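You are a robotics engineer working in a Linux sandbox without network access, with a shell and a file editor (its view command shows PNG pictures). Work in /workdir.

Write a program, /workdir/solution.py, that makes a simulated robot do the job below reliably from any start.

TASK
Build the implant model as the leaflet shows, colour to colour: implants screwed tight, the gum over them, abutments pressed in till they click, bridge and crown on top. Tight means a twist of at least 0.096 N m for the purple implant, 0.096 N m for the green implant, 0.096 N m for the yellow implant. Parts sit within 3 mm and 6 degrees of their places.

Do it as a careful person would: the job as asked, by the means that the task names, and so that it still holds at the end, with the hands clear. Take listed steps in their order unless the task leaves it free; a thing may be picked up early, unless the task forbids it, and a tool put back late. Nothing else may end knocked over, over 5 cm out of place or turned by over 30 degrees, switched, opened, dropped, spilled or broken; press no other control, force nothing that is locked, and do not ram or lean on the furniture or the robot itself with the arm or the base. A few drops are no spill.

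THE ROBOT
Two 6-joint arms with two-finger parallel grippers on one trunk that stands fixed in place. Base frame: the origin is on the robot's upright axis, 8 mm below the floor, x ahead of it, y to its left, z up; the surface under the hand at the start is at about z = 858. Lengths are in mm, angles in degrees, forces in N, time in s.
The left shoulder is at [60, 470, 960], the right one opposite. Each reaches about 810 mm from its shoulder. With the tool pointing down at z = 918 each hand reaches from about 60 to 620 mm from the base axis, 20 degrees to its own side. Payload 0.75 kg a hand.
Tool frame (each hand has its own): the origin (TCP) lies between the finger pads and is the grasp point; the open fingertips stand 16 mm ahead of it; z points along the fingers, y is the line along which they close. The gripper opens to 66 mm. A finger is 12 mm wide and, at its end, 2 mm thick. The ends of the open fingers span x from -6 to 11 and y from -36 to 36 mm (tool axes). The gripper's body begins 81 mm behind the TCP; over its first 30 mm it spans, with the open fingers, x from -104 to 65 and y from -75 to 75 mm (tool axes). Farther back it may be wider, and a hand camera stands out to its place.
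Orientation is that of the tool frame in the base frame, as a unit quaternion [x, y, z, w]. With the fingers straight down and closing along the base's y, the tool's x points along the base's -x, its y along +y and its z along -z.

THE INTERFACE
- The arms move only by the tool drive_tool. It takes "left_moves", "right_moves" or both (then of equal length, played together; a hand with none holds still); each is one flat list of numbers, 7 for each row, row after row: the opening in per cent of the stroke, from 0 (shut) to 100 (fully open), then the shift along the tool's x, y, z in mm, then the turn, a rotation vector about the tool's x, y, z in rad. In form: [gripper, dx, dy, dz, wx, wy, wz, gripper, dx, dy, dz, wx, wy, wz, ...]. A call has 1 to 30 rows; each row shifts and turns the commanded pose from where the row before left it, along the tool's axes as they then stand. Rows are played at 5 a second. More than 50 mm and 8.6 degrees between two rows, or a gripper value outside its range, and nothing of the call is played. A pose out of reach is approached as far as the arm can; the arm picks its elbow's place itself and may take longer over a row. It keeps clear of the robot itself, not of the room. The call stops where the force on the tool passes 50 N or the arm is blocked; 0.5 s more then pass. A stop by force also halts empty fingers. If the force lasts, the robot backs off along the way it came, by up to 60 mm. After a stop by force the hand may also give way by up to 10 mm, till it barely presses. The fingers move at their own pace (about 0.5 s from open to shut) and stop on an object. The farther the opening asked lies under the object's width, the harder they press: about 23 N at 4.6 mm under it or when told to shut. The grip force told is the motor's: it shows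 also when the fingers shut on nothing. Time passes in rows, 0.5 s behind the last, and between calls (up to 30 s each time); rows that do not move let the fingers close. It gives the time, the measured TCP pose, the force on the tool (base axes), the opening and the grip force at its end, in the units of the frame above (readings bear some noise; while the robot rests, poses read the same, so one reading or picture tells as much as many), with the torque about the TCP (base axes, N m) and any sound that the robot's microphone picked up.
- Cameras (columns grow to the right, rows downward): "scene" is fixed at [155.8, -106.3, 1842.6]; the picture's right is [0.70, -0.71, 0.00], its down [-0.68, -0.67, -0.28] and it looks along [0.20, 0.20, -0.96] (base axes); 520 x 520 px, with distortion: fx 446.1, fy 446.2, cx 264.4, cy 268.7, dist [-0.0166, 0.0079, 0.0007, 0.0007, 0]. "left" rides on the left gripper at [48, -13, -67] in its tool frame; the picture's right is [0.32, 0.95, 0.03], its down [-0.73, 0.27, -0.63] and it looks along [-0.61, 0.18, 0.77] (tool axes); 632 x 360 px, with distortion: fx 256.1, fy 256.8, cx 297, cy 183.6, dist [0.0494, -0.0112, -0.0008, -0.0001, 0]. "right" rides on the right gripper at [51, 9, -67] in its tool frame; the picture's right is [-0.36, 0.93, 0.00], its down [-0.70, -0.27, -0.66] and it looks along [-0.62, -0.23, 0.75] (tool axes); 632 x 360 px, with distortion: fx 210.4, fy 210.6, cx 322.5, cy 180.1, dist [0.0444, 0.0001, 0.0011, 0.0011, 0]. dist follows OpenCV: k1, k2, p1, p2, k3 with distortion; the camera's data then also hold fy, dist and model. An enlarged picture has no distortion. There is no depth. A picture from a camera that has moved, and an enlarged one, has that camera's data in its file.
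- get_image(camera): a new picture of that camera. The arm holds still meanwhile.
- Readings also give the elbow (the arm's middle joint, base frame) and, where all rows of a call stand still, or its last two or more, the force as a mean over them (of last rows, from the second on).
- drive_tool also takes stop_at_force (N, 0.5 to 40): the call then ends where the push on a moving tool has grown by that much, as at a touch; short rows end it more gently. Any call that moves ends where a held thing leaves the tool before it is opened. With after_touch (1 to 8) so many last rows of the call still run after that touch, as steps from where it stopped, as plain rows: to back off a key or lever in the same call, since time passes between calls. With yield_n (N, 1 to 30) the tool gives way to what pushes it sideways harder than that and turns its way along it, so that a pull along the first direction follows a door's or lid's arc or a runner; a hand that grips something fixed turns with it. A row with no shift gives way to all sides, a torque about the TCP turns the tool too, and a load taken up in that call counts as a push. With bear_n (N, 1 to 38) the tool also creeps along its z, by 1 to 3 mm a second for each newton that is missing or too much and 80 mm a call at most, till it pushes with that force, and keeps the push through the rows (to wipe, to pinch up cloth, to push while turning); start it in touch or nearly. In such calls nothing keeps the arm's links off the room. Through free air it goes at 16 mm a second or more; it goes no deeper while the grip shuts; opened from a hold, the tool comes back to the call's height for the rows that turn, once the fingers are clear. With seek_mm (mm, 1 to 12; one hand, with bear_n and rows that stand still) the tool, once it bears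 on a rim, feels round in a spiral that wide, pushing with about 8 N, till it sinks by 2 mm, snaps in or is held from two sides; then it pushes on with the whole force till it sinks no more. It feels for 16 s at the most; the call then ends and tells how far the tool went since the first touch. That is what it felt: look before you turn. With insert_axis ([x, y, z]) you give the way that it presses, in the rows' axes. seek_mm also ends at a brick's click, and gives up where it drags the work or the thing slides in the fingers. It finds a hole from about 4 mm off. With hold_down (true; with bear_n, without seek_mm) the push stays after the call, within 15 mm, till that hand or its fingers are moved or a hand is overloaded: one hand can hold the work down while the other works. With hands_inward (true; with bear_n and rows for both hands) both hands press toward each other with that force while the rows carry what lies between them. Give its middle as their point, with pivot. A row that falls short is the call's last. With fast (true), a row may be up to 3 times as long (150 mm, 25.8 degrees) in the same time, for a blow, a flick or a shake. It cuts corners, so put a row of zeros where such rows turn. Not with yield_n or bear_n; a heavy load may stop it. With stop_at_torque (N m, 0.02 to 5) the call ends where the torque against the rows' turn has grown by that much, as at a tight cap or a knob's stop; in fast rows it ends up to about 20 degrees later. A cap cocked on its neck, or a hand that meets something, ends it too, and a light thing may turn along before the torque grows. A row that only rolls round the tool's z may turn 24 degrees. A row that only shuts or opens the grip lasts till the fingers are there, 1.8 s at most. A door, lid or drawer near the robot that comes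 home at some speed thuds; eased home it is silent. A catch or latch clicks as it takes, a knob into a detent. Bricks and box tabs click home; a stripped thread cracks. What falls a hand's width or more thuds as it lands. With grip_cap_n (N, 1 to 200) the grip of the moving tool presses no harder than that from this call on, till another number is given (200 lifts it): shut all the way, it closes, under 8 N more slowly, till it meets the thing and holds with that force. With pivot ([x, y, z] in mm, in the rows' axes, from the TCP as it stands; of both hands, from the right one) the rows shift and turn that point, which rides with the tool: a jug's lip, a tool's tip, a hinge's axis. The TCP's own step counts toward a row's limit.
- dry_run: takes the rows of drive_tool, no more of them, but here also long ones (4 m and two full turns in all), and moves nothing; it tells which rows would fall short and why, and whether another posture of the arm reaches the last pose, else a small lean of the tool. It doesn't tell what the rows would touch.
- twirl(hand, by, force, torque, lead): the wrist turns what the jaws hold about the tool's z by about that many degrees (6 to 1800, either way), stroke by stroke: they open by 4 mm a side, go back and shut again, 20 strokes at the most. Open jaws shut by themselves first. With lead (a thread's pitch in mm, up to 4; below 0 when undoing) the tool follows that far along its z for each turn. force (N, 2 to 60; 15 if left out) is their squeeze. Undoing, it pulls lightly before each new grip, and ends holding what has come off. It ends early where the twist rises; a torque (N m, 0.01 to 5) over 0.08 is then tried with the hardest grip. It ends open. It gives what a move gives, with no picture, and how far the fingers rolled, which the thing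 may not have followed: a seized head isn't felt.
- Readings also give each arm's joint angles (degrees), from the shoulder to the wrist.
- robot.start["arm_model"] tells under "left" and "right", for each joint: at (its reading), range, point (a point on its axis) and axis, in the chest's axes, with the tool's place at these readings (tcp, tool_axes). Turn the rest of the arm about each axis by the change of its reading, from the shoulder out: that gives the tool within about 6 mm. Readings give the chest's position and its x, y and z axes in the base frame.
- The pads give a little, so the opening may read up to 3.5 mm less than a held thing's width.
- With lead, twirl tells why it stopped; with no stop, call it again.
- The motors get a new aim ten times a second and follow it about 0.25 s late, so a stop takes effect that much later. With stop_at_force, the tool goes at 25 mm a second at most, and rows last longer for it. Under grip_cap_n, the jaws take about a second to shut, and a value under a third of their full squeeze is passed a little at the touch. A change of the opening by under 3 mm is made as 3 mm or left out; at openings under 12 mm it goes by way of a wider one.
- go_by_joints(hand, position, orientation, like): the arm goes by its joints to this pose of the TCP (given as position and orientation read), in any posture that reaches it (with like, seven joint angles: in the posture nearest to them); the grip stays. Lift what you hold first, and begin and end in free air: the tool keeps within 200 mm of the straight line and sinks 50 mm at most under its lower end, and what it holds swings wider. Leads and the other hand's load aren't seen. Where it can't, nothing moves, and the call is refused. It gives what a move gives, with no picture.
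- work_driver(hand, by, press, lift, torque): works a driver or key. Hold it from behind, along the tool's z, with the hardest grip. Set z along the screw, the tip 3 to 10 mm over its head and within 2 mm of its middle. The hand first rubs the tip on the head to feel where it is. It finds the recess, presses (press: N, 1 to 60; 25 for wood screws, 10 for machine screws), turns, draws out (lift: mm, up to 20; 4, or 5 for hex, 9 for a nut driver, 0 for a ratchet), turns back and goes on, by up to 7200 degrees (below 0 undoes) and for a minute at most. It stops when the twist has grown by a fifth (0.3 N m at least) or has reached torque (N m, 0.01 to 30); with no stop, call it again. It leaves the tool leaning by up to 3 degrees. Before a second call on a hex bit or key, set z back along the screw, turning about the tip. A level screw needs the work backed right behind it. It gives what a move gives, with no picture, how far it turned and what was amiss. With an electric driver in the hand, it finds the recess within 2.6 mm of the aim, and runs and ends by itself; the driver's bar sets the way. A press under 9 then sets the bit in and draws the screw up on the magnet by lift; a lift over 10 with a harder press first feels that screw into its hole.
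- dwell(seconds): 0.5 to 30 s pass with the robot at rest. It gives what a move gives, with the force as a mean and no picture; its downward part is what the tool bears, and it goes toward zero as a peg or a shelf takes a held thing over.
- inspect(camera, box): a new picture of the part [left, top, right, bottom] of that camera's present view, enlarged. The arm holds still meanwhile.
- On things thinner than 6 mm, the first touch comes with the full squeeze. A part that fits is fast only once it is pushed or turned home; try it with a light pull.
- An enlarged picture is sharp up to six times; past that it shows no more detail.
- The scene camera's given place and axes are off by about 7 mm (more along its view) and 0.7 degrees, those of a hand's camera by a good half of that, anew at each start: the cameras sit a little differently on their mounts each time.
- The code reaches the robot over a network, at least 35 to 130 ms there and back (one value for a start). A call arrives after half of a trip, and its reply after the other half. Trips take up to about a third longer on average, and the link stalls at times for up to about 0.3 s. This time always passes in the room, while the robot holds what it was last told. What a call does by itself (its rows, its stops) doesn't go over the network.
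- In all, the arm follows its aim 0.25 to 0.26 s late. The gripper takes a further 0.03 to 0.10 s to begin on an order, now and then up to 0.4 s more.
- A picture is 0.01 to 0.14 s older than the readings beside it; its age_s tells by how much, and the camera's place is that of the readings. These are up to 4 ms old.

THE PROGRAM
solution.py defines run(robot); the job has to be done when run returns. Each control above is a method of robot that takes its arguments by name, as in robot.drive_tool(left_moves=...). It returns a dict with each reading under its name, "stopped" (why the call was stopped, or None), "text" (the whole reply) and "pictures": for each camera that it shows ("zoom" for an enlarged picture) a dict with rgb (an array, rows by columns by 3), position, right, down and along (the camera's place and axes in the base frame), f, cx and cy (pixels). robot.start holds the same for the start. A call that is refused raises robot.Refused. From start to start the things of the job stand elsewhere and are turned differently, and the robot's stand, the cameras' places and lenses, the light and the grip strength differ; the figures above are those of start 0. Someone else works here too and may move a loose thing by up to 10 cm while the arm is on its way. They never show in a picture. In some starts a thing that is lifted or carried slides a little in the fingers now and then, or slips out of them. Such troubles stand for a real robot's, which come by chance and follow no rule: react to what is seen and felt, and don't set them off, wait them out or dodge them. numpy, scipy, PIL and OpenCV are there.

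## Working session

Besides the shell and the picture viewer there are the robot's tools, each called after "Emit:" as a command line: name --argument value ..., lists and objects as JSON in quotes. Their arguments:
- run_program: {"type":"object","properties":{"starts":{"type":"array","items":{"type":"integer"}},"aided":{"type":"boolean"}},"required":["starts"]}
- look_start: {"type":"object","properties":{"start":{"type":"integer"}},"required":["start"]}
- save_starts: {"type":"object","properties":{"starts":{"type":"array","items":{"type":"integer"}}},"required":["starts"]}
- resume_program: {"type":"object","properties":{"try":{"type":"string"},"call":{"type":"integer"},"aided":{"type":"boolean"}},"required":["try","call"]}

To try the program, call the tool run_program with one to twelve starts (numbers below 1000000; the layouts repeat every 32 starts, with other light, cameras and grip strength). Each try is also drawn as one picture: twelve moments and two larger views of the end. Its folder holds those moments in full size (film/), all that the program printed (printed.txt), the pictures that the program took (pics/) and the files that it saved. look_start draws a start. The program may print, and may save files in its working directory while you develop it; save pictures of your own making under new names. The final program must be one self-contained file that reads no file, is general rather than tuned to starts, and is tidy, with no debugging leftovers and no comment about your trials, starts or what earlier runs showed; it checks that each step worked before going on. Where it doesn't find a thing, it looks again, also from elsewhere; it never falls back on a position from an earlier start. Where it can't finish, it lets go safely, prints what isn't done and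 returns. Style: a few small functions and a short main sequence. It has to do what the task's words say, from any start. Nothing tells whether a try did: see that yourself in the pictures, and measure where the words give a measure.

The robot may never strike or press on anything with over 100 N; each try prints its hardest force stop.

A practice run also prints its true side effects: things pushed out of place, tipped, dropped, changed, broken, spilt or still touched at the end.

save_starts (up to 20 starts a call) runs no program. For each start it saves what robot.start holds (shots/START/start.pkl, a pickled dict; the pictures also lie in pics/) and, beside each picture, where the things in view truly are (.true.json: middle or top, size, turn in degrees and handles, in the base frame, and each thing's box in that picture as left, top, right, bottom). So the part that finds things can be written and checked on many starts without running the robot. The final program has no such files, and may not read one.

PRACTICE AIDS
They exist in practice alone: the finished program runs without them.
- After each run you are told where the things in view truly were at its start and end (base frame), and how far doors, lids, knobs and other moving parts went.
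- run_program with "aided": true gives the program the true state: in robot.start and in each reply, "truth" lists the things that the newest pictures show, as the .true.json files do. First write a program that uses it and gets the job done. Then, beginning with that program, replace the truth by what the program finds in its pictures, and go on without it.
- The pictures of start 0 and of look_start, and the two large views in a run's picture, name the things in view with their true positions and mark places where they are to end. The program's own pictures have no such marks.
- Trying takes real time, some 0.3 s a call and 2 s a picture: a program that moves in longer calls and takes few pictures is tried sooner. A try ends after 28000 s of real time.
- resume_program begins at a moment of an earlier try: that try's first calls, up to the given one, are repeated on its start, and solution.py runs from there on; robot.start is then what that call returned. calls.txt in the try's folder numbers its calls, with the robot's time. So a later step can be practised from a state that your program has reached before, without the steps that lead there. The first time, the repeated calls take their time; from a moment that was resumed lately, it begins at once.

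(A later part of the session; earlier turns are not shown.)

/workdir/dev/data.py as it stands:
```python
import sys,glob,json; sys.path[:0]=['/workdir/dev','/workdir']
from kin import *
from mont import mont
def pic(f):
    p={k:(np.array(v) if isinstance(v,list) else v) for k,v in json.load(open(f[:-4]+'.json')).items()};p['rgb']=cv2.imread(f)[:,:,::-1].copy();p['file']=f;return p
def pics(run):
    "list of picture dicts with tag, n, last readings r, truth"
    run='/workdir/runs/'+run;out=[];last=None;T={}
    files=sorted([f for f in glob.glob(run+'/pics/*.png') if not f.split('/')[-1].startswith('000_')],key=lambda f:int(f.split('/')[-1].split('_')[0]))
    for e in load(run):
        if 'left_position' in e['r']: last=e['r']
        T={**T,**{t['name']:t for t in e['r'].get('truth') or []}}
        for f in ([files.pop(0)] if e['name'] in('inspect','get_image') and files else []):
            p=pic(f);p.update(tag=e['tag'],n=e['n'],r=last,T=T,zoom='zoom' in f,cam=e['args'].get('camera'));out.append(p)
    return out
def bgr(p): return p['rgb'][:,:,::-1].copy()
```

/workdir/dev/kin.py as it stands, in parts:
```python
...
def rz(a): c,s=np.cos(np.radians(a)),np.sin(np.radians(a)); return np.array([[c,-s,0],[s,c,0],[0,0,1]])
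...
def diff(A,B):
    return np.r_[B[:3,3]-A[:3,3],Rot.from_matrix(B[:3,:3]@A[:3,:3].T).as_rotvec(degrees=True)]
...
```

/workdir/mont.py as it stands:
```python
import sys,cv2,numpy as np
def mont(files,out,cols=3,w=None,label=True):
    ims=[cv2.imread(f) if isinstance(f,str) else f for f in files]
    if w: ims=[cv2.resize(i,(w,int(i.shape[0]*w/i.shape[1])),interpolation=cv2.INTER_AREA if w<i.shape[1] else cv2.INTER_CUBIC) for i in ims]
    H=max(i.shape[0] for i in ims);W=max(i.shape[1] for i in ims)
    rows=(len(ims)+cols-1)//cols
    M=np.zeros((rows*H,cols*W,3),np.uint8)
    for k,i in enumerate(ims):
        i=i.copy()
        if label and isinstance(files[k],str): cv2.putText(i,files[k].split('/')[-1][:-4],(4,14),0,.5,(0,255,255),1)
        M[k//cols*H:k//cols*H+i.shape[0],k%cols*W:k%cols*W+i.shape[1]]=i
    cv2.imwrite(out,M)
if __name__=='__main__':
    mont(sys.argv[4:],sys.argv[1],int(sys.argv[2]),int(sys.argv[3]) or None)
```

View /workdir/tmp/a.png

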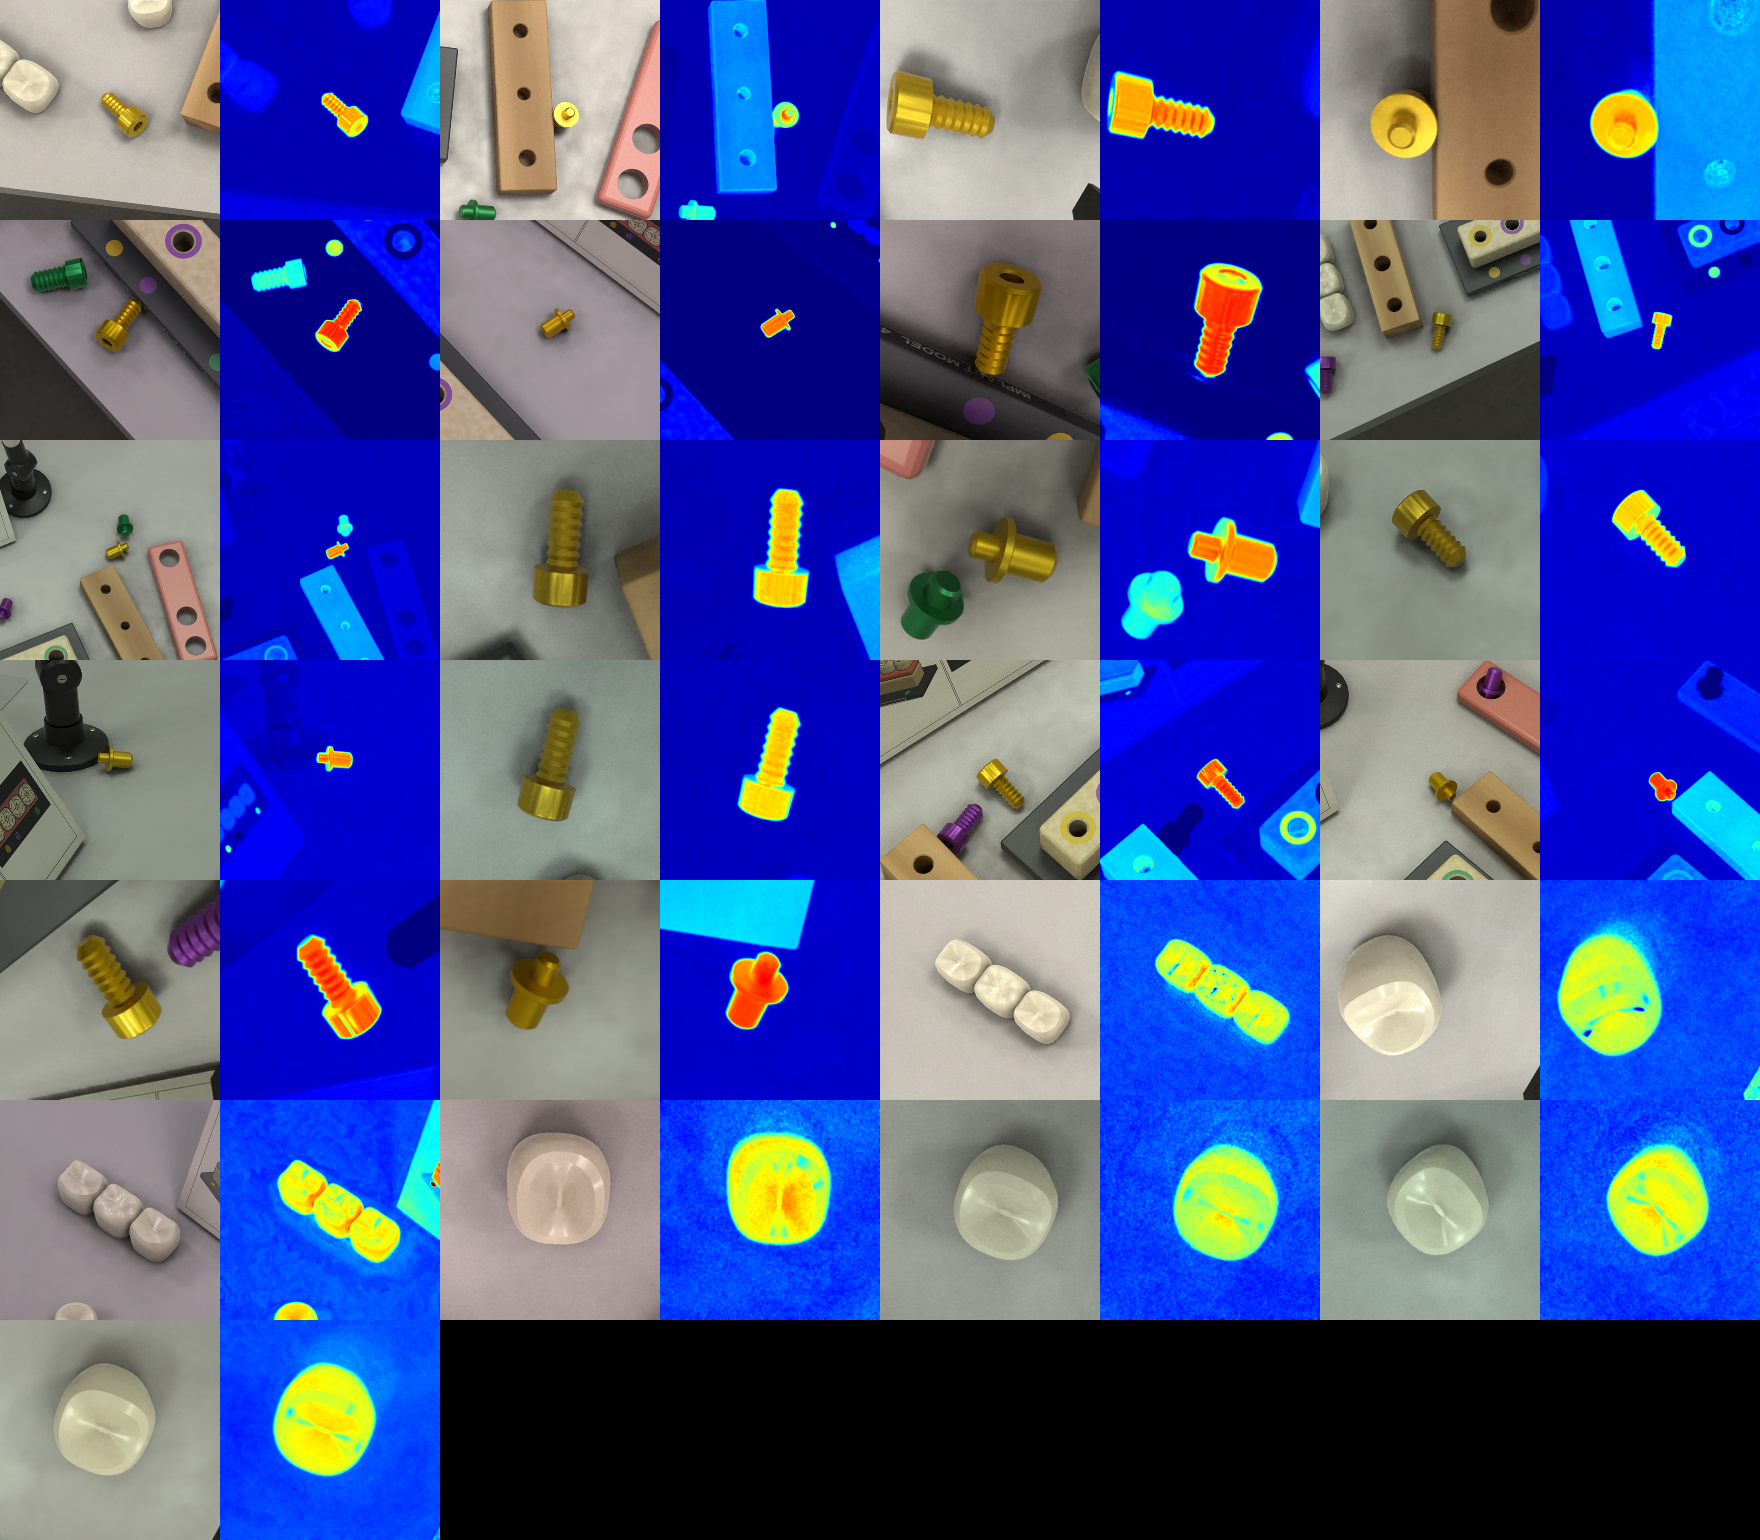

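```bash
cd /workdir; mkdir -p src
cat > src/10_geometry.py <<'E'
"""Builds the dental implant model: implants, gum, abutments, bridge and crown."""
import itertools

import cv2
import numpy as np
from scipy.optimize import least_squares
from scipy.spatial import ConvexHull
from scipy.spatial.transform import Rotation

# ---------------------------------------------------------------- geometry

X, Y, Z = np.eye(3)
inv = np.linalg.inv
norm = np.linalg.norm


def unit(v):
    return v / max(norm(v), 1e-9)


def turn(axis, degrees=1.0):
    return cv2.Rodrigues(np.radians(degrees) * np.asarray(axis, float))[0]


def pose(rotation=np.eye(3), position=(0, 0, 0)):
    out = np.eye(4)
    out[:3, :3], out[:3, 3] = rotation, position
    return out


def apply(frame, points):
    return np.asarray(points) @ frame[:3, :3].T + frame[:3, 3]


def shifted(frame, by):
    return pose(frame[:3, :3], frame[:3, 3] + by)


def gap(a, b):
    """Shift (mm) and rotation vector (degrees) that lead from pose a to pose b."""
    spin = Rotation.from_matrix(b[:3, :3] @ a[:3, :3].T).as_rotvec(degrees=True)
    return np.r_[b[:3, 3] - a[:3, 3], spin]


def moved(frame, step):
    return pose(turn(step[3:]) @ frame[:3, :3], frame[:3, 3] + step[:3])


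def angle(a, b):
    return np.degrees(np.arccos(np.clip(unit(a) @ unit(b), -1, 1)))


def heading(v):
    return np.degrees(np.arctan2(v[1], v[0]))


def wrap(degrees):
    return (degrees + 180) % 360 - 180


def swing(a, b):
    """The smallest rotation that takes direction a to direction b."""
    axis = np.cross(a, b)
    return turn(unit(axis) if norm(axis) > 1e-9 else unit(np.cross(a, [.6, .8, 0])), angle(a, b))


E
cat > src/30_vision.py <<'E'
# ---------------------------------------------------------------- pictures


class View:
    """An undistorted picture with the pose of its camera."""

    def __init__(self, picture, camera, white):
        self.camera, self.eye = camera, camera[:3, 3]
        self.f, self.centre = picture["f"], np.array([picture["cx"], picture["cy"]])
        self.rgb = picture["rgb"].astype(np.float32) / np.float32(white)
        self.size = np.array(self.rgb.shape[1::-1])
        self.maps, self.blockers = {}, []

    def local(self, points):
        return (np.asarray(points) - self.eye) @ self.camera[:3, :3]

    def project(self, points):
        p = self.local(points)
        return self.centre + self.f * p[..., :2] / np.maximum(p[..., 2:], 5)

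    def ray(self, pixel):
        return self.camera[:3, :3] @ np.r_[(pixel - self.centre) / self.f, 1]

    def on_level(self, pixel, z):
        ray = self.ray(pixel)
        return self.eye + ray * (z - self.eye[2]) / min(ray[2], -1e-3)

    def holds(self, pixels, margin=0):
        return np.all((pixels >= margin) & (pixels < self.size - 1 - margin), axis=-1)

    def map(self, colour):
        if colour not in self.maps:
            self.maps[colour] = colour_map(self.rgb, colour)
        return self.maps[colour]


def colour_map(rgb, colour):
    """How much each pixel is of that colour, from 0 to 1."""
    r, g, b = cv2.split(cv2.GaussianBlur(rgb, (0, 0), 1.2 if colour in ("ivory", "paper") else .8))
    warm, red = (np.minimum(r, g) - b) / (g + 15), (r - g) / (r + 15)
    light = np.maximum(np.maximum(r, g), b) / np.percentile(g[::4, ::4], 85)

    def band(v, a, b, c=8, d=9):
        return np.clip(np.minimum((v - a) / (b - a), (d - v) / (d - c)), 0, 1)

    if colour == "green":
        return band((g - np.maximum(r, b)) / (g + 15), .03, .4)
    if colour == "purple":
        return band((b - g) / (b + 15), .1, .55)
    if colour == "yellow":
        return band(warm - .6 * np.maximum(red - .22, 0), .25, .7)
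    if colour == "pink":
        out = band((r - np.maximum(g, b)) / (r + 15) - np.maximum(warm, 0), .04, .24)
    elif colour == "dark":
        out = band(-light, -.7, -.3) * band(-abs(warm) - abs(red), -.6, -.35)
    elif colour == "wood":
        out = band(warm, .08, .22, .52, .66) * band(red, .1, .19)
    elif colour == "bone":
        out = band(warm, .04, .16, .4, .55) * band(red, -.1, -.02, .15, .22)
    elif colour == "ivory":
        out = band(warm + red / 2, .015, .1, .2, .27) * band(red, -.12, -.06, .11, .2) * band(light, .22, .4)
    else:
        out = band(warm + red / 2, .005, .055, .2, .27) * band(light, .25, .5)
    return cv2.morphologyEx(out, cv2.MORPH_OPEN, np.ones((3, 3), np.uint8))


def sample(image, pixels):
    pixels = pixels.astype(np.float32)
    return cv2.remap(image, pixels[..., 0], pixels[..., 1], cv2.INTER_LINEAR, borderMode=cv2.BORDER_REPLICATE)


def outline(shape, place, view):
    """Points on the visible colour edges of a shape: corner pairs, weights, picture normals and colours."""
    corners = apply(place, shape.corners)
    pixels, depth = view.project(corners), view.local(corners)[:, 2]
    eye = apply(inv(place), view.eye)
    found = [np.zeros((0, 6))]
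    for k, piece in enumerate(shape.pieces):
        index = shape.index[k][depth[shape.index[k]] > 12]
        if piece.colour is None or len(index) < len(piece.corners) or not piece.faces(eye):
            continue
        a = index[cv2.convexHull(pixels[index].astype(np.float32), returnPoints=False)[:, 0]]
        b = np.roll(a, -1)
        side = pixels[b] - pixels[a]
        length = norm(side, axis=1) + 1e-9
        ends = np.cumsum(length)
        along = np.arange(1, ends[-1], np.clip(ends[-1] / 60, 3, 12))
        i = np.searchsorted(ends, along)
        normal = piece.sign * side[i, ::-1] * [1, -1] / length[i, None]
        found.append(np.c_[a[i], b[i], 1 - (ends[i] - along) / length[i], normal, np.full(len(i), k)])
    found = np.vstack(found)
    found = found[view.holds(view.project(apply(place, shape.between(found))), 4)]
    points, owner = shape.between(found), found[:, 5].astype(int)
    hidden = np.zeros(len(found), bool)
    for k, piece in enumerate(shape.pieces):
        alike = np.array([p.colour == piece.colour and p.sign > 0 and p.solid for p in shape.pieces])[owner]
        hidden |= piece.crossed(eye, points, np.where(alike, 1e3, -1.0)) & (owner != k)
    for other, at in view.blockers:
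        if other is not shape:
            into = inv(at) @ place
            for piece in other.pieces:
                hidden |= piece.crossed(apply(into, eye), apply(into, points), -1.0)
    return found[~hidden]


def find_edges(shape, place, view, reach):
    """For each outline point: where the picture has that edge, within `reach` pixels, and how clear it is."""
    found = outline(shape, place, view)
    pixels, normal = view.project(apply(place, shape.between(found))), found[:, 3:5]
    if not len(found):
        return found, pixels, np.zeros(0)
    steps = np.arange(-int(reach) - 3, int(reach) + 4)
    lines = pixels[:, None] + steps[:, None] * normal[:, None]
    colours = np.array([p.colour for p in shape.pieces])[found[:, 5].astype(int)]
    profile = np.zeros(lines.shape[:2])
    for colour in set(colours):
        profile[colours == colour] = sample(view.map(colour), lines[colours == colour])
    drop = sum(profile[:, 3 - k:len(steps) - 3 - k] - profile[:, 3 + k:len(steps) - 3 + k] for k in (1, 2, 3)) / 3
    best = np.argmax(drop * (1 - .4 * (steps[3:-3] / reach) ** 2), axis=1)
    clear = np.clip((drop[np.arange(len(best)), best] - .08) / .15, 0, 1)
    pixels = pixels + steps[3:-3][best, None] * normal
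    fine = np.arange(-3, 3.1, .5)
    rgb = sample(view.rgb, pixels[:, None] + fine[:, None] * normal[:, None])
    contrast = rgb[:, -2:].mean(1) - rgb[:, :2].mean(1)
    slope = np.maximum(np.einsum("ijk,ik->ij", np.diff(rgb, axis=1), contrast), 0) ** 2 + 1e-6
    return found, pixels + (slope @ (fine[1:] - .25) / slope.sum(1))[:, None] * normal, clear


def fit(shape, start, views, slack, reach=6.0):
    """Moves a shape until its outline lies on the edges in the views.

    slack: how far (mm, degrees) it is expected to be off on each axis. Returns its pose and the share of
    the outline that was matched."""
    place, stiff = start, np.diag(1 / np.square(np.asarray(slack, float)))
    for stage in (1, 1, .5, .25, .12, 0):
        edges = []
        for view in views:
            zoom = view.f / max(norm(apply(place, shape.middle) - view.eye), 30)
            pixels = np.clip(stage * reach * zoom, 3, 60)
            found, seen, clear = find_edges(shape, place, view, pixels)
            edges.append((view, shape.between(found), found[:, 3:5], seen, clear, pixels, zoom))
        for _ in range(3):
            matrix, pull, matched = stiff.copy(), stiff @ gap(place, start), []
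            for view, points, normal, seen, clear, pixels, zoom in edges:
                world = apply(place, points)
                p = view.local(world)
                miss = np.sum(normal * (seen - view.project(world)), axis=1)
                slope = np.c_[normal, -np.sum(normal * p[:, :2], axis=1) / p[:, 2]] * view.f / p[:, 2:]
                slope = slope @ view.camera[:3, :3].T
                slope = np.c_[slope, np.radians(np.cross(world - place[:3, 3], slope))]
                weight = .25 * clear / (1 + (2.5 * miss / pixels) ** 2) ** 2
                matrix += slope.T @ (slope * weight[:, None])
                pull += slope.T @ (miss * weight)
                matched.append(clear / (1 + (miss / (1 + shape.rough * zoom)) ** 4))
            place = moved(place, np.linalg.solve(matrix, pull))
    matched = np.concatenate(matched)
    return place, matched.sum() / max(len(matched), 25)


E
cat > src/20_shapes.py <<'E'
# ---------------------------------------------------------------- shapes


class Piece:
    """A convex solid, or a level patch (sign -1: a hole), of one colour."""

    def __init__(self, corners, colour, sign=1):
        self.corners, self.colour, self.sign = np.asarray(corners, float), colour, sign
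        self.solid = np.ptp(self.corners[:, 2]) > 1e-6
        self.middle = (self.corners.min(0) + self.corners.max(0)) / 2
        self.radius = norm(self.corners - self.middle, axis=1).max()
        if self.solid:
            self.planes = np.unique(ConvexHull(self.corners).equations.round(4), axis=0)

    def faces(self, eye):
        return self.solid or unit(eye - self.middle)[2] > .12

    def distance(self, points):
        return (points @ self.planes[:, :3].T + self.planes[:, 3]).max(axis=-1)

    def crossed(self, eye, points, beyond):
        """Whether the sight lines from the eye, up to `beyond` mm past the points, go through the solid."""
        out = np.zeros(len(points), bool)
        length = norm(points - eye, axis=1)
        rays = (points - eye) / length[:, None]
        near = norm(self.middle - eye) ** 2 - (rays @ (self.middle - eye)) ** 2 < self.radius ** 2
        if self.solid and near.any():
            rate = rays[near] @ self.planes[:, :3].T + 1e-12
            at = -(self.planes[:, :3] @ eye + self.planes[:, 3]) / rate
            enter, leave = np.where(rate < 0, at, 0).max(1), np.where(rate > 0, at, 1e6).min(1)
            out[near] = enter < np.minimum(leave, (length + beyond)[near])
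        return out


class Shape:
    def __init__(self, pieces, rough=.1):
        self.pieces, self.rough = pieces, rough
        self.corners = np.vstack([p.corners for p in pieces])
        self.index = np.split(np.arange(len(self.corners)), np.cumsum([len(p.corners) for p in pieces])[:-1])
        self.middle = (self.corners.min(0) + self.corners.max(0)) / 2
        self.radius = norm(self.corners - self.middle, axis=1).max()

    def between(self, pairs):
        a, b = self.corners[pairs[:, 0].astype(int)], self.corners[pairs[:, 1].astype(int)]
        return a + (b - a) * pairs[:, 2:3]

    def distance(self, points):
        return np.min([p.distance(points) for p in self.pieces if p.solid], axis=0)


def lathe(profile, x=0.0, y=0.0, sides=40):
    a = np.linspace(0, 2 * np.pi, sides, endpoint=False)
    return np.vstack([np.c_[x + r * np.cos(a), y + r * np.sin(a), np.full(sides, z)] for r, z in profile])


def block(half_x, half_y, low, high, bevel=0.0):
    half = np.array([half_x, half_y, (high - low) / 2])
    signs = np.array(list(itertools.product((-1, 1), repeat=3)))
    ways = [unit(np.array(v, float)) for v in itertools.product((0, 1), repeat=3) if any(v)] if bevel else [Z]
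    return np.vstack([signs * (half - bevel + bevel * way) for way in ways]) + Z * (low + high) / 2


E
cat > dev/ba.py <<'E'
import sys; sys.path.insert(0,'/workdir/dev')
from data import *
for f in sorted(glob.glob('/workdir/src/[123]0*.py')): exec(open(f).read())
def campose(p):
    R=np.array([p['right'],p['down'],p['along']]).T;u,_,v=np.linalg.svd(R);return pose(u@v,p['position'])
def white(p):
    a=p['rgb'][::3,::3].reshape(-1,3).astype(float)+1;m=(a.min(1)>.45*np.percentile(a[:,1],90))&(a.max(1)<250)&(np.ptp(a,axis=1)/a.max(1)<.2)
    w=np.median(a[m]/a[m].mean(1,keepdims=True),axis=0);return w
def views(run):
    P=[p for p in pics(run) if p['zoom']];W={c:np.median([white(p) for p in P if p['cam']==c],axis=0) for c in set(p['cam'] for p in P)}
    for p in P: p['v']=View(p,campose(p),W[p['cam']])
    return P
def draw(v,items,crop=None):
    im=np.ascontiguousarray(np.uint8(np.clip(v.rgb[:,:,::-1],0,255)));o=np.zeros(2);k=1
    if crop:
        u=v.project(apply(items[0][1],items[0][0].corners));c=(u.min(0)+u.max(0))/2;h=np.ptp(u,axis=0).max()*.6;k=crop/2/h;o=c-h
        im=cv2.warpAffine(im,np.array([[k,0,-o[0]*k],[0,k,-o[1]*k]]),(crop,crop),flags=cv2.INTER_CUBIC)
    for sh,T in items:
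        for u in (v.project(apply(T,sh.between(outline(sh,T,v))))-o)*k: cv2.circle(im,(int(u[0]*16),int(u[1]*16)),8,(0,0,255),-1,cv2.LINE_AA,4)
    return im
def bundle(make,par,obs,slack,rounds=4,sig=3,reach=2):
    "make(par)->list of (corners,colour,sign); obs: list of [view,T,scale]"
    p0=par=np.array(par,float)
    mk=lambda par,s:Shape([Piece(c*s,*r) for c,*r in make(par)])
    for it in range(rounds):
        V=np.vstack([c[0] for c in make(par)]);dV=[(np.vstack([c[0] for c in make(par+1e-3*e)])-V)/1e-3 for e in np.eye(len(par))]
        H=np.eye(len(par))/np.square(sig);g=H@(p0-par);sc=[];ms=[]
        for o in obs:
            v,T,s=o[:3];sh=mk(par,s);T,q=fit(sh,T,[v],slack,reach);o[1]=T;sc.append(q)
            f,seen,clear=find_edges(sh,T,v,6 if it<rounds-2 else 3);n=f[:,3:5];w=apply(T,sh.between(f));p=v.local(w);miss=(n*(seen-v.project(w))).sum(1)
            sl=(np.c_[n,-(n*p[:,:2]).sum(1)/p[:,2]]*v.f/p[:,2:])@v.camera[:3,:3].T
            A=np.c_[sl,np.radians(np.cross(w-T[:3,3],sl))];a,b,t=f[:,0].astype(int),f[:,1].astype(int),f[:,2:3]
            B=np.array([((sl@T[:3,:3])*(d[a]*(1-t)+d[b]*t)*s).sum(1) for d in dV]).T
            W=clear/(1+(miss/(2.5 if it<rounds-2 else 1.2))**2)**2;AA=inv(A.T@(A*W[:,None])+np.diag(1/np.square(np.array(slack,float))));AB=A.T@(B*W[:,None])
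            H+=B.T@(B*W[:,None])-AB.T@AA@AB;g+=B.T@(miss*W)-AB.T@AA@(A.T@(miss*W));ms.append(np.median(abs(miss)))
        par=par+np.linalg.solve(H,g)
    print('par',par,'\nscore',np.array(sc),'\nmiss',np.array(ms))
    return par,[draw(o[0],[(mk(par,o[2]),o[1])],300) for o in obs]
def centre_on(sh,T,v,colour):
    n,lab,st,c=cv2.connectedComponentsWithStats(np.uint8(v.map(colour)>.55))
    m=apply(T,sh.corners.mean(0));u=v.project(m);z=v.local(m)[2];ok=[i for i in range(1,n) if st[i,4]>200*(v.f/z)**2]
    if not ok: return T
    i=min(ok,key=lambda i:norm(c[i]-u));return shifted(T,v.eye+v.ray(c[i])*z-m)
def scale(p): return (p['T']['jawbone model']['size'][0]+p['T']['gum mask']['size'][0])/382
E
cat > dev/ba_jaw.py <<'E'
from ba import *
C=['yellow','purple','green']
def make(p):
    o=[]
    for i,(c,x) in enumerate(zip(C,(-66,p[0],66))):
        o+=[(lathe([(p[1],57)],x),c,1),(lathe([(p[2+i],57)],x),c,-1),(lathe([(p[5],p[6])],x,p[7]),c,1)]
    return o+[(block(p[8],p[9],p[6]-3,57,p[10])+[0,p[14],0],'bone',1),(block(p[11],p[12],0,p[6],p[13])+[0,p[15],0],'dark',1)]
par=[-22,15,9,10,11,7,12,-37,88,24,3,105,50,2,0,0]
obs=[]
for run in ['008_start%d'%s for s in(6,8,12,19,20)]+['006_start%d'%s for s in(1,6,20,21)]:
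    P=views(run);P=[p for p in P if p['tag']=='scene jawbone model'] if '008' in run else P[:1]
    for p in P:
        t=p['T']['jawbone model'];s=scale(p);T=pose(rz(t['yaw']),[*t['centre'][:2],t['foot_top_z'][0]]);sh=Shape([Piece(c*s,*r) for c,*r in make(par)])
        T,q=max((fit(sh,shifted(T,[dx,dy,0]),[p['v']],[20,20,3,1,1,3],12) for dx in(-12,0,12) for dy in (-12,0,12)),key=lambda r:r[1]);obs.append([p['v'],T,s])
par,ims=bundle(make,par,obs,[20,20,20,5,5,5],6)
mont(ims,'/workdir/tmp/a.png',5)
E
cd dev; time python3 ba_jaw.py
```

```text
par [-21.99  15.09   9.21  10.43  11.46   7.4   15.19 -38.68  90.15  24.86   5.26 109.88  52.48   2.23   0.36  -0.09] 
score [0.92 0.92 0.88 0.9  0.87 0.93 0.93 0.89 0.92] 
miss [0.13 0.14 0.14 0.14 0.15 0.2  0.22 0.2  0.23]
real	0m7.961s
user	0m7.610s
sys	0m0.320s
```

View /workdir/tmp/a.png

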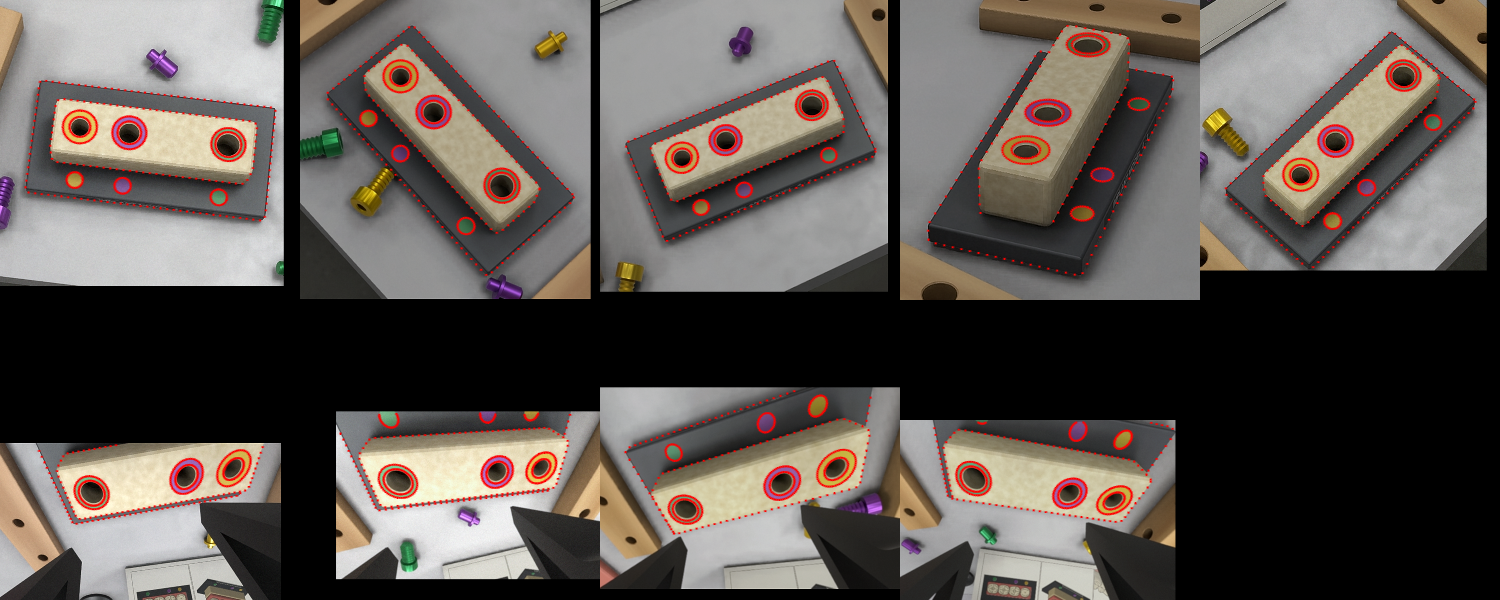

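```bash
cd /workdir/dev; sed -i 's/(-66,p\[0\],66)/(-63,p[0],63)/; s/p\[12\],0,p\[6\]/p[12],p[16],p[6]/; s/^par=.*/par=[-21,14.4,8.8,10,11,7,17,-37,86,24,4,105,50,2,0,0,3]/' ba_jaw.py; python3 ba_jaw.py
cat > ba_parts.py <<'E'
from ba import *
ALL=[p for s in(6,8,12,19,20) for p in views('008_start%d'%s)]
def run(name,make,par,colour,mid,slack=[10,10,10,10,10,10],cen=True,**k):
    obs=[]
    for p in ALL:
        if not p['tag'].endswith(name): continue
        t=p['T'][name];s=scale(p);sh=Shape([Piece(c*s,*r) for c,*r in make(par)]);best=(None,0)
        Rs=[rz(a)@ry(t['tilt']) for a in range(0,360,30)] if t['tilt'] else [rz(t['yaw'])]
        for Rm in Rs:
            T=pose(Rm,t['centre']-Rm@[0,0,mid*s])
            if cen:T=centre_on(sh,T,p['v'],colour)
            r=fit(sh,T,[p['v']],slack,5 if cen else 15)
            if r[1]>best[1]:best=r
        if best[1]>.4: obs.append([p['v'],best[0],s])
    print(name);return bundle(make,par,obs,slack,6,**k)[1]
ims=[]
if sys.argv[1]=='a':
  for i,c in enumerate(['yellow','purple','green']):
    def imp(p): return [(lathe([(12,p[0]),(12,44-p[1]),(12-p[1],44)]),c),(lathe([(p[2],p[5]),(p[3],p[4]),(p[3],p[0]+1)]),c)]
    ims+=run(c+' implant',imp,[28,1,4+i,6.3+i,3,0],c,22)[1:4]
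    def ab(p): return [(lathe([(p[0]-p[1],0),(p[0],p[1]),(p[0],p[2]+1)]),c),(lathe([(11,p[2]),(11,p[3])]),c),(lathe([(p[4],p[3]-1),(p[5],p[7]-p[6]),(p[5]-p[6],p[7])]),c)]
    ims+=run(c+' abutment',ab,[4.5+i*.7,1,9,12,7,7,1,30],c,15)[-3:]
else:
    def gum(p): return [(block(p[0],p[1],0,p[2],p[3]),'pink')]+[(lathe([(p[4],p[2])],x),'pink',-1) for x in(-63,-21,63)]
    ims+=run('gum mask',gum,[86,24,15,4,13],'pink',7.5,cen=False)[:6]
    def tooth(p,k,x=0):
        a=np.linspace(0,2*np.pi,48,endpoint=False);r=(abs(np.cos(a))**p[0]+abs(np.sin(a))**p[0])**(-1/p[0]);o=[]
        for z,rr,w in zip([0,4,9,15,21,p[1],p[2]],p[3:10],[0,0,0,0,0,p[10],p[11]]): o.append(np.c_[x+rr*r*np.cos(a),p[12]*rr*r*np.sin(a),z-w*np.cos(k*a)+(w!=0)*p[13]*np.sin(a)])
        return np.vstack(o)
    par=[2.8,26,30,13,16,18,19,19,17.5,14,1,3,1,0]
    ims+=run('single crown',lambda p:[(tooth(p,2),'ivory')],par,'ivory',16.5,[10,10,3,2,2,2],sig=1)[:10]
    ims+=run('dental bridge',lambda p:[(tooth(p,4,x),'ivory') for x in(-42,0,42)],[3,26,30,15,18,20,21,21,19.5,16,1,3,.9,0],'ivory',16.5,[10,10,3,2,2,2],cen=False,sig=1)[:8]
mont(ims,'/workdir/tmp/%s.png'%sys.argv[1],6,240)
E
python3 ba_parts.py a > ../tmp/a.txt & python3 ba_parts.py b; wait; cat ../tmp/a.txt
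```

```text
par [-20.99  14.4    8.79   9.95  10.95   7.07  17.12 -36.97  86.09  23.76   5.11 104.84  49.94   2.13   0.34   0.    -0.36] 
score [0.92 0.91 0.88 0.93 0.88 0.94 0.94 0.89 0.92] 
miss [0.13 0.15 0.14 0.14 0.17 0.19 0.22 0.19 0.23]
gum mask
par [85.84 23.85 15.37  4.31 13.06] 
score [0.46 0.84 0.77 0.77 0.68 0.85 0.76 0.93] 
miss [1.12 0.16 0.25 0.17 0.4  0.16 0.22 0.09]
single crown
par [ 2.52 25.72 31.26 13.   16.8  17.96 19.   18.92 17.86 14.78 -0.28  1.26  1.02  0.57] 
score [0.79 0.71 0.87 0.75 0.92 0.76 0.74 0.85 0.87 0.8 ] 
miss [0.35 0.6  0.22 0.52 0.29 0.24 0.59 0.35 0.32 0.35]
dental bridge
par [ 2.98 26.27 30.35 15.53 18.29 20.06 20.68 21.45 20.89 19.15  1.45  2.61  0.88 -0.18] 
score [0.82 0.83 0.76 0.75 0.83 0.83 0.71 0.9  0.82 0.89] 
miss [0.36 0.35 0.37 0.51 0.37 0.35 0.65 0.29 0.38 0.25]
yellow implant
par [29.11  1.41  3.78  6.45  2.31 -1.04] 
score [0.93 0.77 0.88 0.82 0.9  0.77 0.83 0.73 0.78 0.82] 
miss [0.26 0.51 0.42 0.55 0.58 0.46 0.43 0.41 0.74 0.29]
yellow abutment
par [ 4.39  0.99  8.81 11.47  7.05  6.88  1.85 29.93] 
score [0.95 0.97 0.92 0.91 0.9  0.96 0.98] 
miss [0.23 0.2  0.2  0.28 0.17 0.19 0.18]
purple implant
par [29.46  1.35  4.88  7.77  2.92 -0.85] 
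score [0.86 0.92 0.91 0.83 0.8  0.79 0.95 0.84 0.77 0.79] 
miss [0.22 0.26 0.22 0.3  0.37 0.33 0.3  0.3  0.3  0.4 ]
purple abutment
par [ 5.15  1.29  9.03 11.96  7.08  6.93  1.9  30.15] 
score [0.92 0.95 0.97 0.97 1.   0.98 1.   0.83] 
miss [0.23 0.28 0.23 0.25 0.12 0.13 0.09 0.2 ]
green implant
par [29.81  1.22  5.68  8.54  3.3  -0.45] 
score [0.88 0.8  0.8  0.92 0.86 0.87 0.91 0.88 0.78] 
miss [0.25 0.39 0.37 0.25 0.29 0.26 0.22 0.26 0.6 ]
green abutment
par [ 5.92  1.35  9.1  12.    7.07  6.9   2.01 30.38] 
score [0.98 0.88 0.93 1.   0.98 0.86 0.94 0.98] 
miss [0.19 0.32 0.2  0.1  0.16 0.33 0.23 0.18]
```

View /workdir/tmp/a.png

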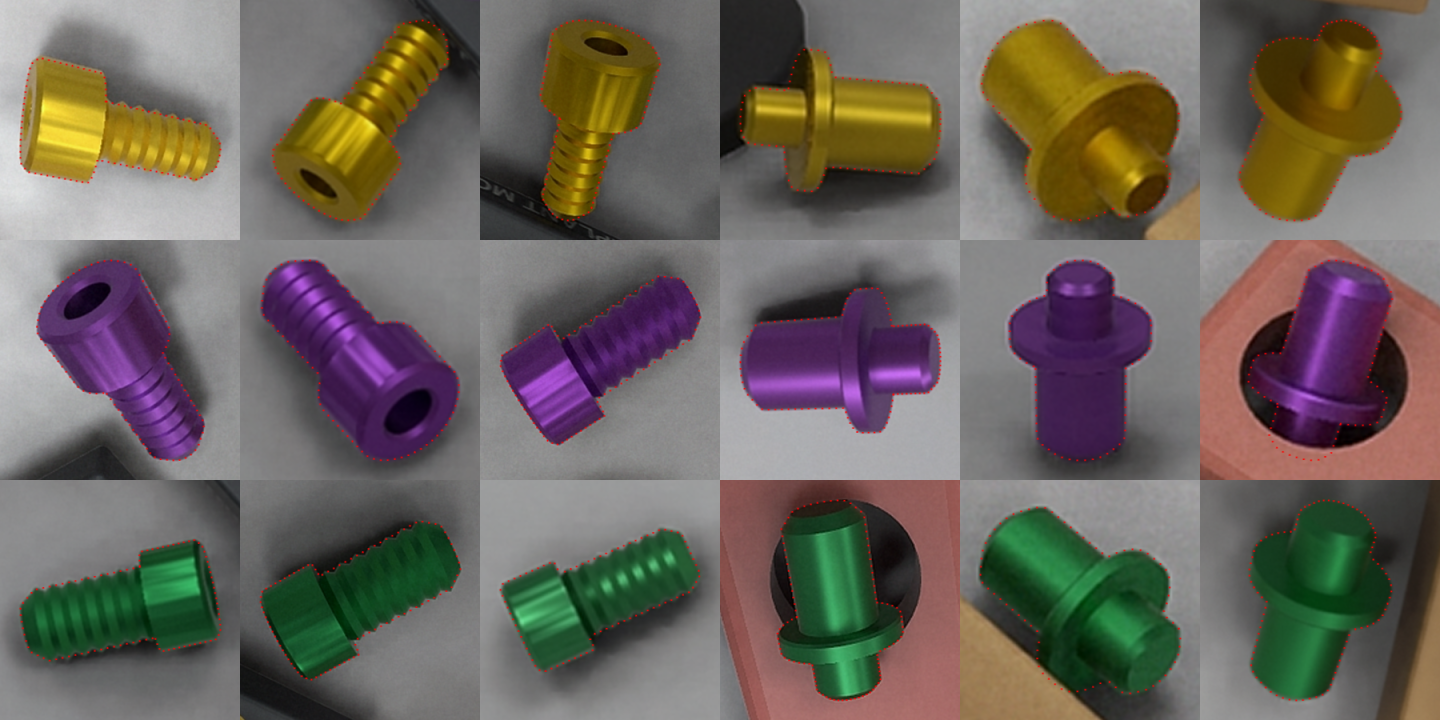

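View /workdir/tmp/b.png

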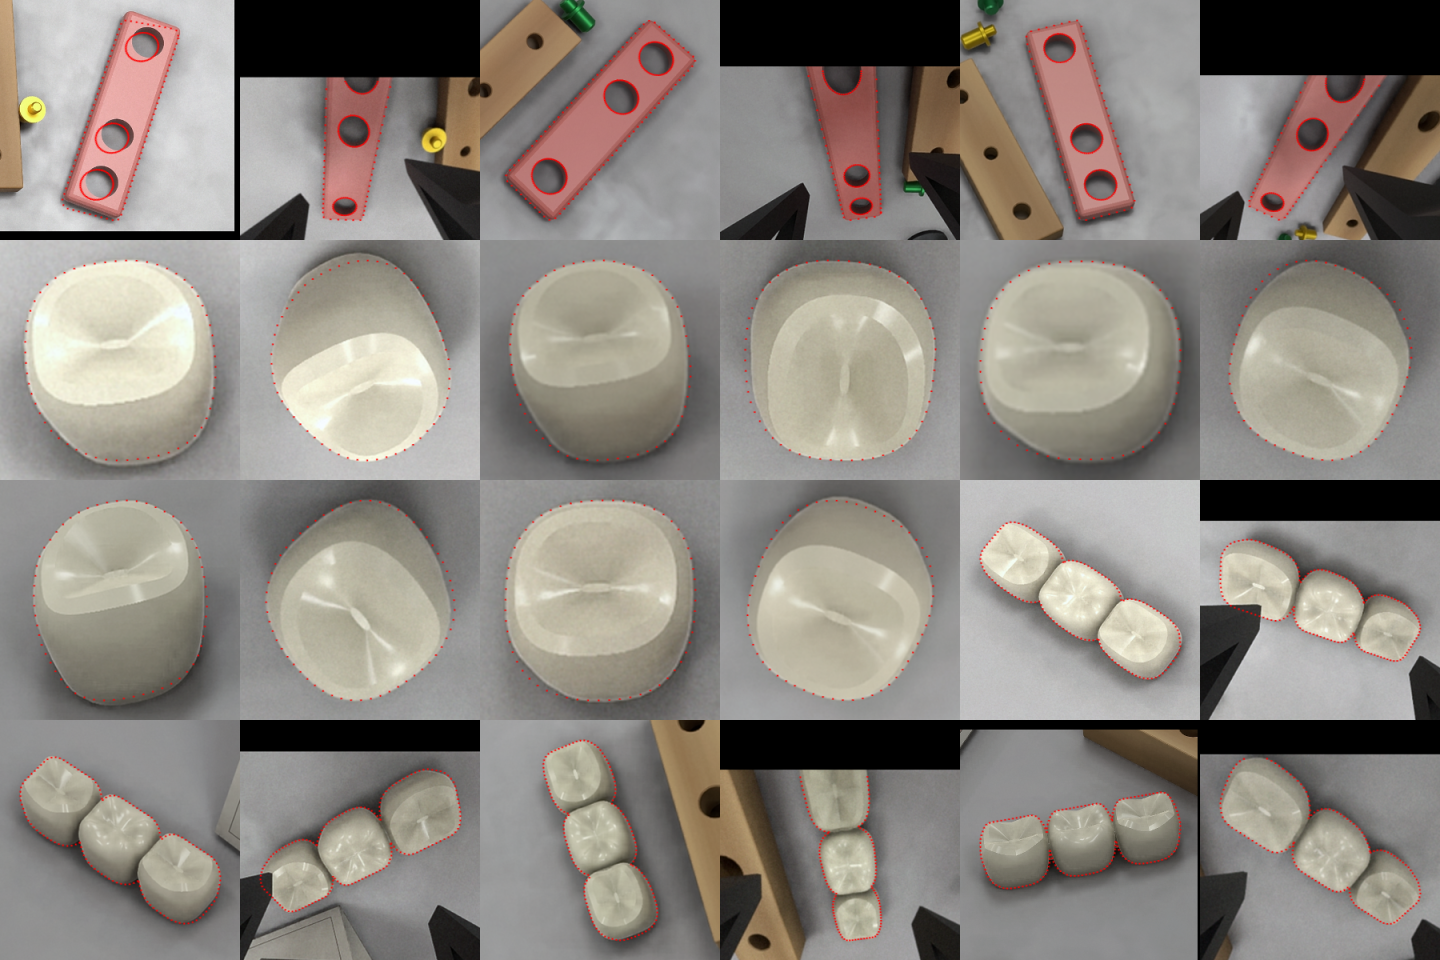

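```bash
cd /workdir/dev
cat > ba_finger.py <<'E'
from ba import *
def finger(p,w,s):
    o=[[x,y,16] for x in(p[0],p[1]) for y in (0,p[2])]+[[p[3],p[5],-14],[p[4],p[5],-14],[p[3],p[6],-14],[p[4],p[7],-14]]
    return (np.array(o)+[0,w/2+p[8],0])*[1,s,1]
def shape(p,w): return Shape([Piece(finger(p,w,s),'dark') for s in(-1,1)])
par=np.array([0,11,1.5,-14,17,1,9,9,0.])
cams=[]
for s in(6,8,12,19,20):
    P=views('008_start%d'%s)
    for h in SIDE:
        vs=[]
        for p in P:
            if p['tag'].startswith('finger '+h):
                v=p['v'];v.camera=inv(rd(p['r'],h))@v.camera;v.eye=v.camera[:3,3];vs.append((v,p['r'][h+'_gripper_width']))
        cams.append([vs,np.zeros(6)])
print([w for v,w in cams[0][0]],[w for v,w in cams[3][0]])
for it,reach in enumerate([60,60,40,25,12,6,4,3]):
    E=[]
    for vs,d in cams:
        T=moved(np.eye(4),d);e=[]
        for v,w in vs:
            sh=shape(par,w);f,seen,clear=find_edges(sh,T,v,reach);k=(sh.between(f)[:,2]>-6)&(clear>.9)
            e.append((v,w,f[k],seen[k]))
        E.append(e)
    def res(x):
        p=x[:9];out=[(p-par)*.3]
        for e,d in zip(E,x[9:].reshape(-1,6)):
            T=moved(np.eye(4),d);eye=e[0][0].eye;out+=[(apply(T,eye)-eye)/2.5*3,d[3:]/.25*3]
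            for v,w,f,seen in e:
                V=np.vstack([finger(p,w,s) for s in(-1,1)]);a,b=V[f[:,0].astype(int)],V[f[:,1].astype(int)]
                m=((seen-v.project(apply(T,a+(b-a)*f[:,2:3])))*f[:,3:5]).sum(1);c=reach/3;out.append(m/np.sqrt(1+abs(m)/c))
        return np.concatenate(out)
    r=least_squares(res,np.r_[par,np.ravel([c[1] for c in cams])],max_nfev=8);par=r.x[:9]
    for c,d in zip(cams,r.x[9:].reshape(-1,6)):c[1]=d
    print(par,np.median(abs(r.fun)))
for vs,d in cams: eye=vs[0][0].eye;print(apply(inv(moved(np.eye(4),d)),eye)-eye,d[3:])
mont([draw(v,[(shape(par,w),moved(np.eye(4),d))]) for vs,d in cams[2:4] for v,w in vs],'/workdir/tmp/a.png',4,400)
E
cat > ba_imp.py <<'E'
import sys; sys.argv=['','none']
exec(open('ba_parts.py').read().split('ims=[]')[0])
for i,c in enumerate(['yellow','purple','green']):
    def imp(p): return [(lathe([(12,p[0]),(12,44-p[1]),(12-p[1],44)]),c),(lathe([(p[2],p[5]),(p[3],p[4]),(p[6],p[4]+p[7]/2)],sides=24),c),(lathe([(p[6],4),(p[6],31)],sides=24),c)]+[(lathe([(p[6],p[4]+p[7]*(k-.5)),(p[3],p[4]+p[7]*k),(p[6],p[4]+p[7]*(k+.5))],sides=24),c) for k in range(1,7)]
    ims=run(c+' implant',imp,[30,1,4+i,7+i,3,0,5.6+i,4],c,22,sig=.5)
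    mont(ims[4:],'/workdir/tmp/b%d.png'%i,6)
E
python3 ba_imp.py > ../tmp/a.txt & time python3 ba_finger.py; wait; cat ../tmp/a.txt
```

```text
[66.1, 66.1, 39.9, 39.9, 17.1, 17.1] [66.0, 66.0, 40.0, 40.0, 17.0, 17.0]
[ -1.73   7.17   2.99 -12.08  14.76   2.92   9.    12.42  -0.18] 1.2193124526909012
[ -2.14   7.68   1.99 -12.82  14.03   2.96   9.    14.45  -0.12] 0.678444860737115
[ -2.18   7.78   1.67 -12.75  13.81   2.94   9.    15.02  -0.12] 0.650642337795887
[ -2.18   7.79   1.67 -12.74  13.8    2.95   9.    15.04  -0.12] 0.6239812217204203
[ -2.19   7.79   1.67 -12.75  13.78   2.95   9.    15.09  -0.13] 0.5937808587304478
[ -2.19   7.79   1.68 -12.74  13.75   2.96   9.    15.15  -0.13] 0.5340757910482419
[ -2.19   7.79   1.66 -12.74  13.73   2.96   9.    15.19  -0.13] 0.4930140989578544
[ -2.19   7.8    1.66 -12.73  13.73   2.97   9.    15.22  -0.14] 0.4581249591565081
[ 1.22  3.87 -3.87] [0.38 0.08 0.17]
[ 0.6   3.64 -0.65] [0.   0.18 0.38]
[-4.11 -2.92  2.4 ] [-0.1   0.13 -0.19]
[-2.29  0.26  1.18] [-0.   -0.05 -0.33]
[-4.17 -0.84  2.58] [-0.04 -0.01  0.3 ]
[ 3.22 -2.29  0.23] [ 0.11 -0.05 -0.26]
[-0.22 -5.27 -3.67] [-0.08  0.   -0.14]
[ 0.99  0.5  -8.44] [ 0.31 -0.05 -0.12]
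[ 1.41  0.78 -6.95] [-0.22 -0.04  0.12]
[ 3.35  1.89 -9.61] [-0.13 -0.04 -0.14]
yellow implant
par [29.35  0.89  4.37  6.93  2.96 -0.77  5.6   4.12] 
score [0.98 0.54 0.97 0.6  0.66 0.62 0.63 0.61 0.62] 
miss [0.17 0.64 0.26 0.74 0.37 0.36 0.41 0.41 0.39]
purple implant
par [29.62  1.16  4.99  8.04  3.24 -0.75  6.66  4.08] 
score [0.97 0.49 0.93 0.97 0.53 0.6  0.98 0.95 0.84 0.87] 
miss [0.26 1.13 0.13 0.22 0.94 0.64 0.14 0.15 0.14 0.19]
green implant
par [29.95  1.11  5.67  8.98  3.92 -0.26  7.76  4.03] 
score [0.96 0.89 0.96 0.93 0.97 0.99 0.96 0.55] 
miss [0.32 0.35 0.13 0.24 0.29 0.16 0.17 0.43]
real	0m23.459s
user	0m41.758s
sys	0m1.077s
```

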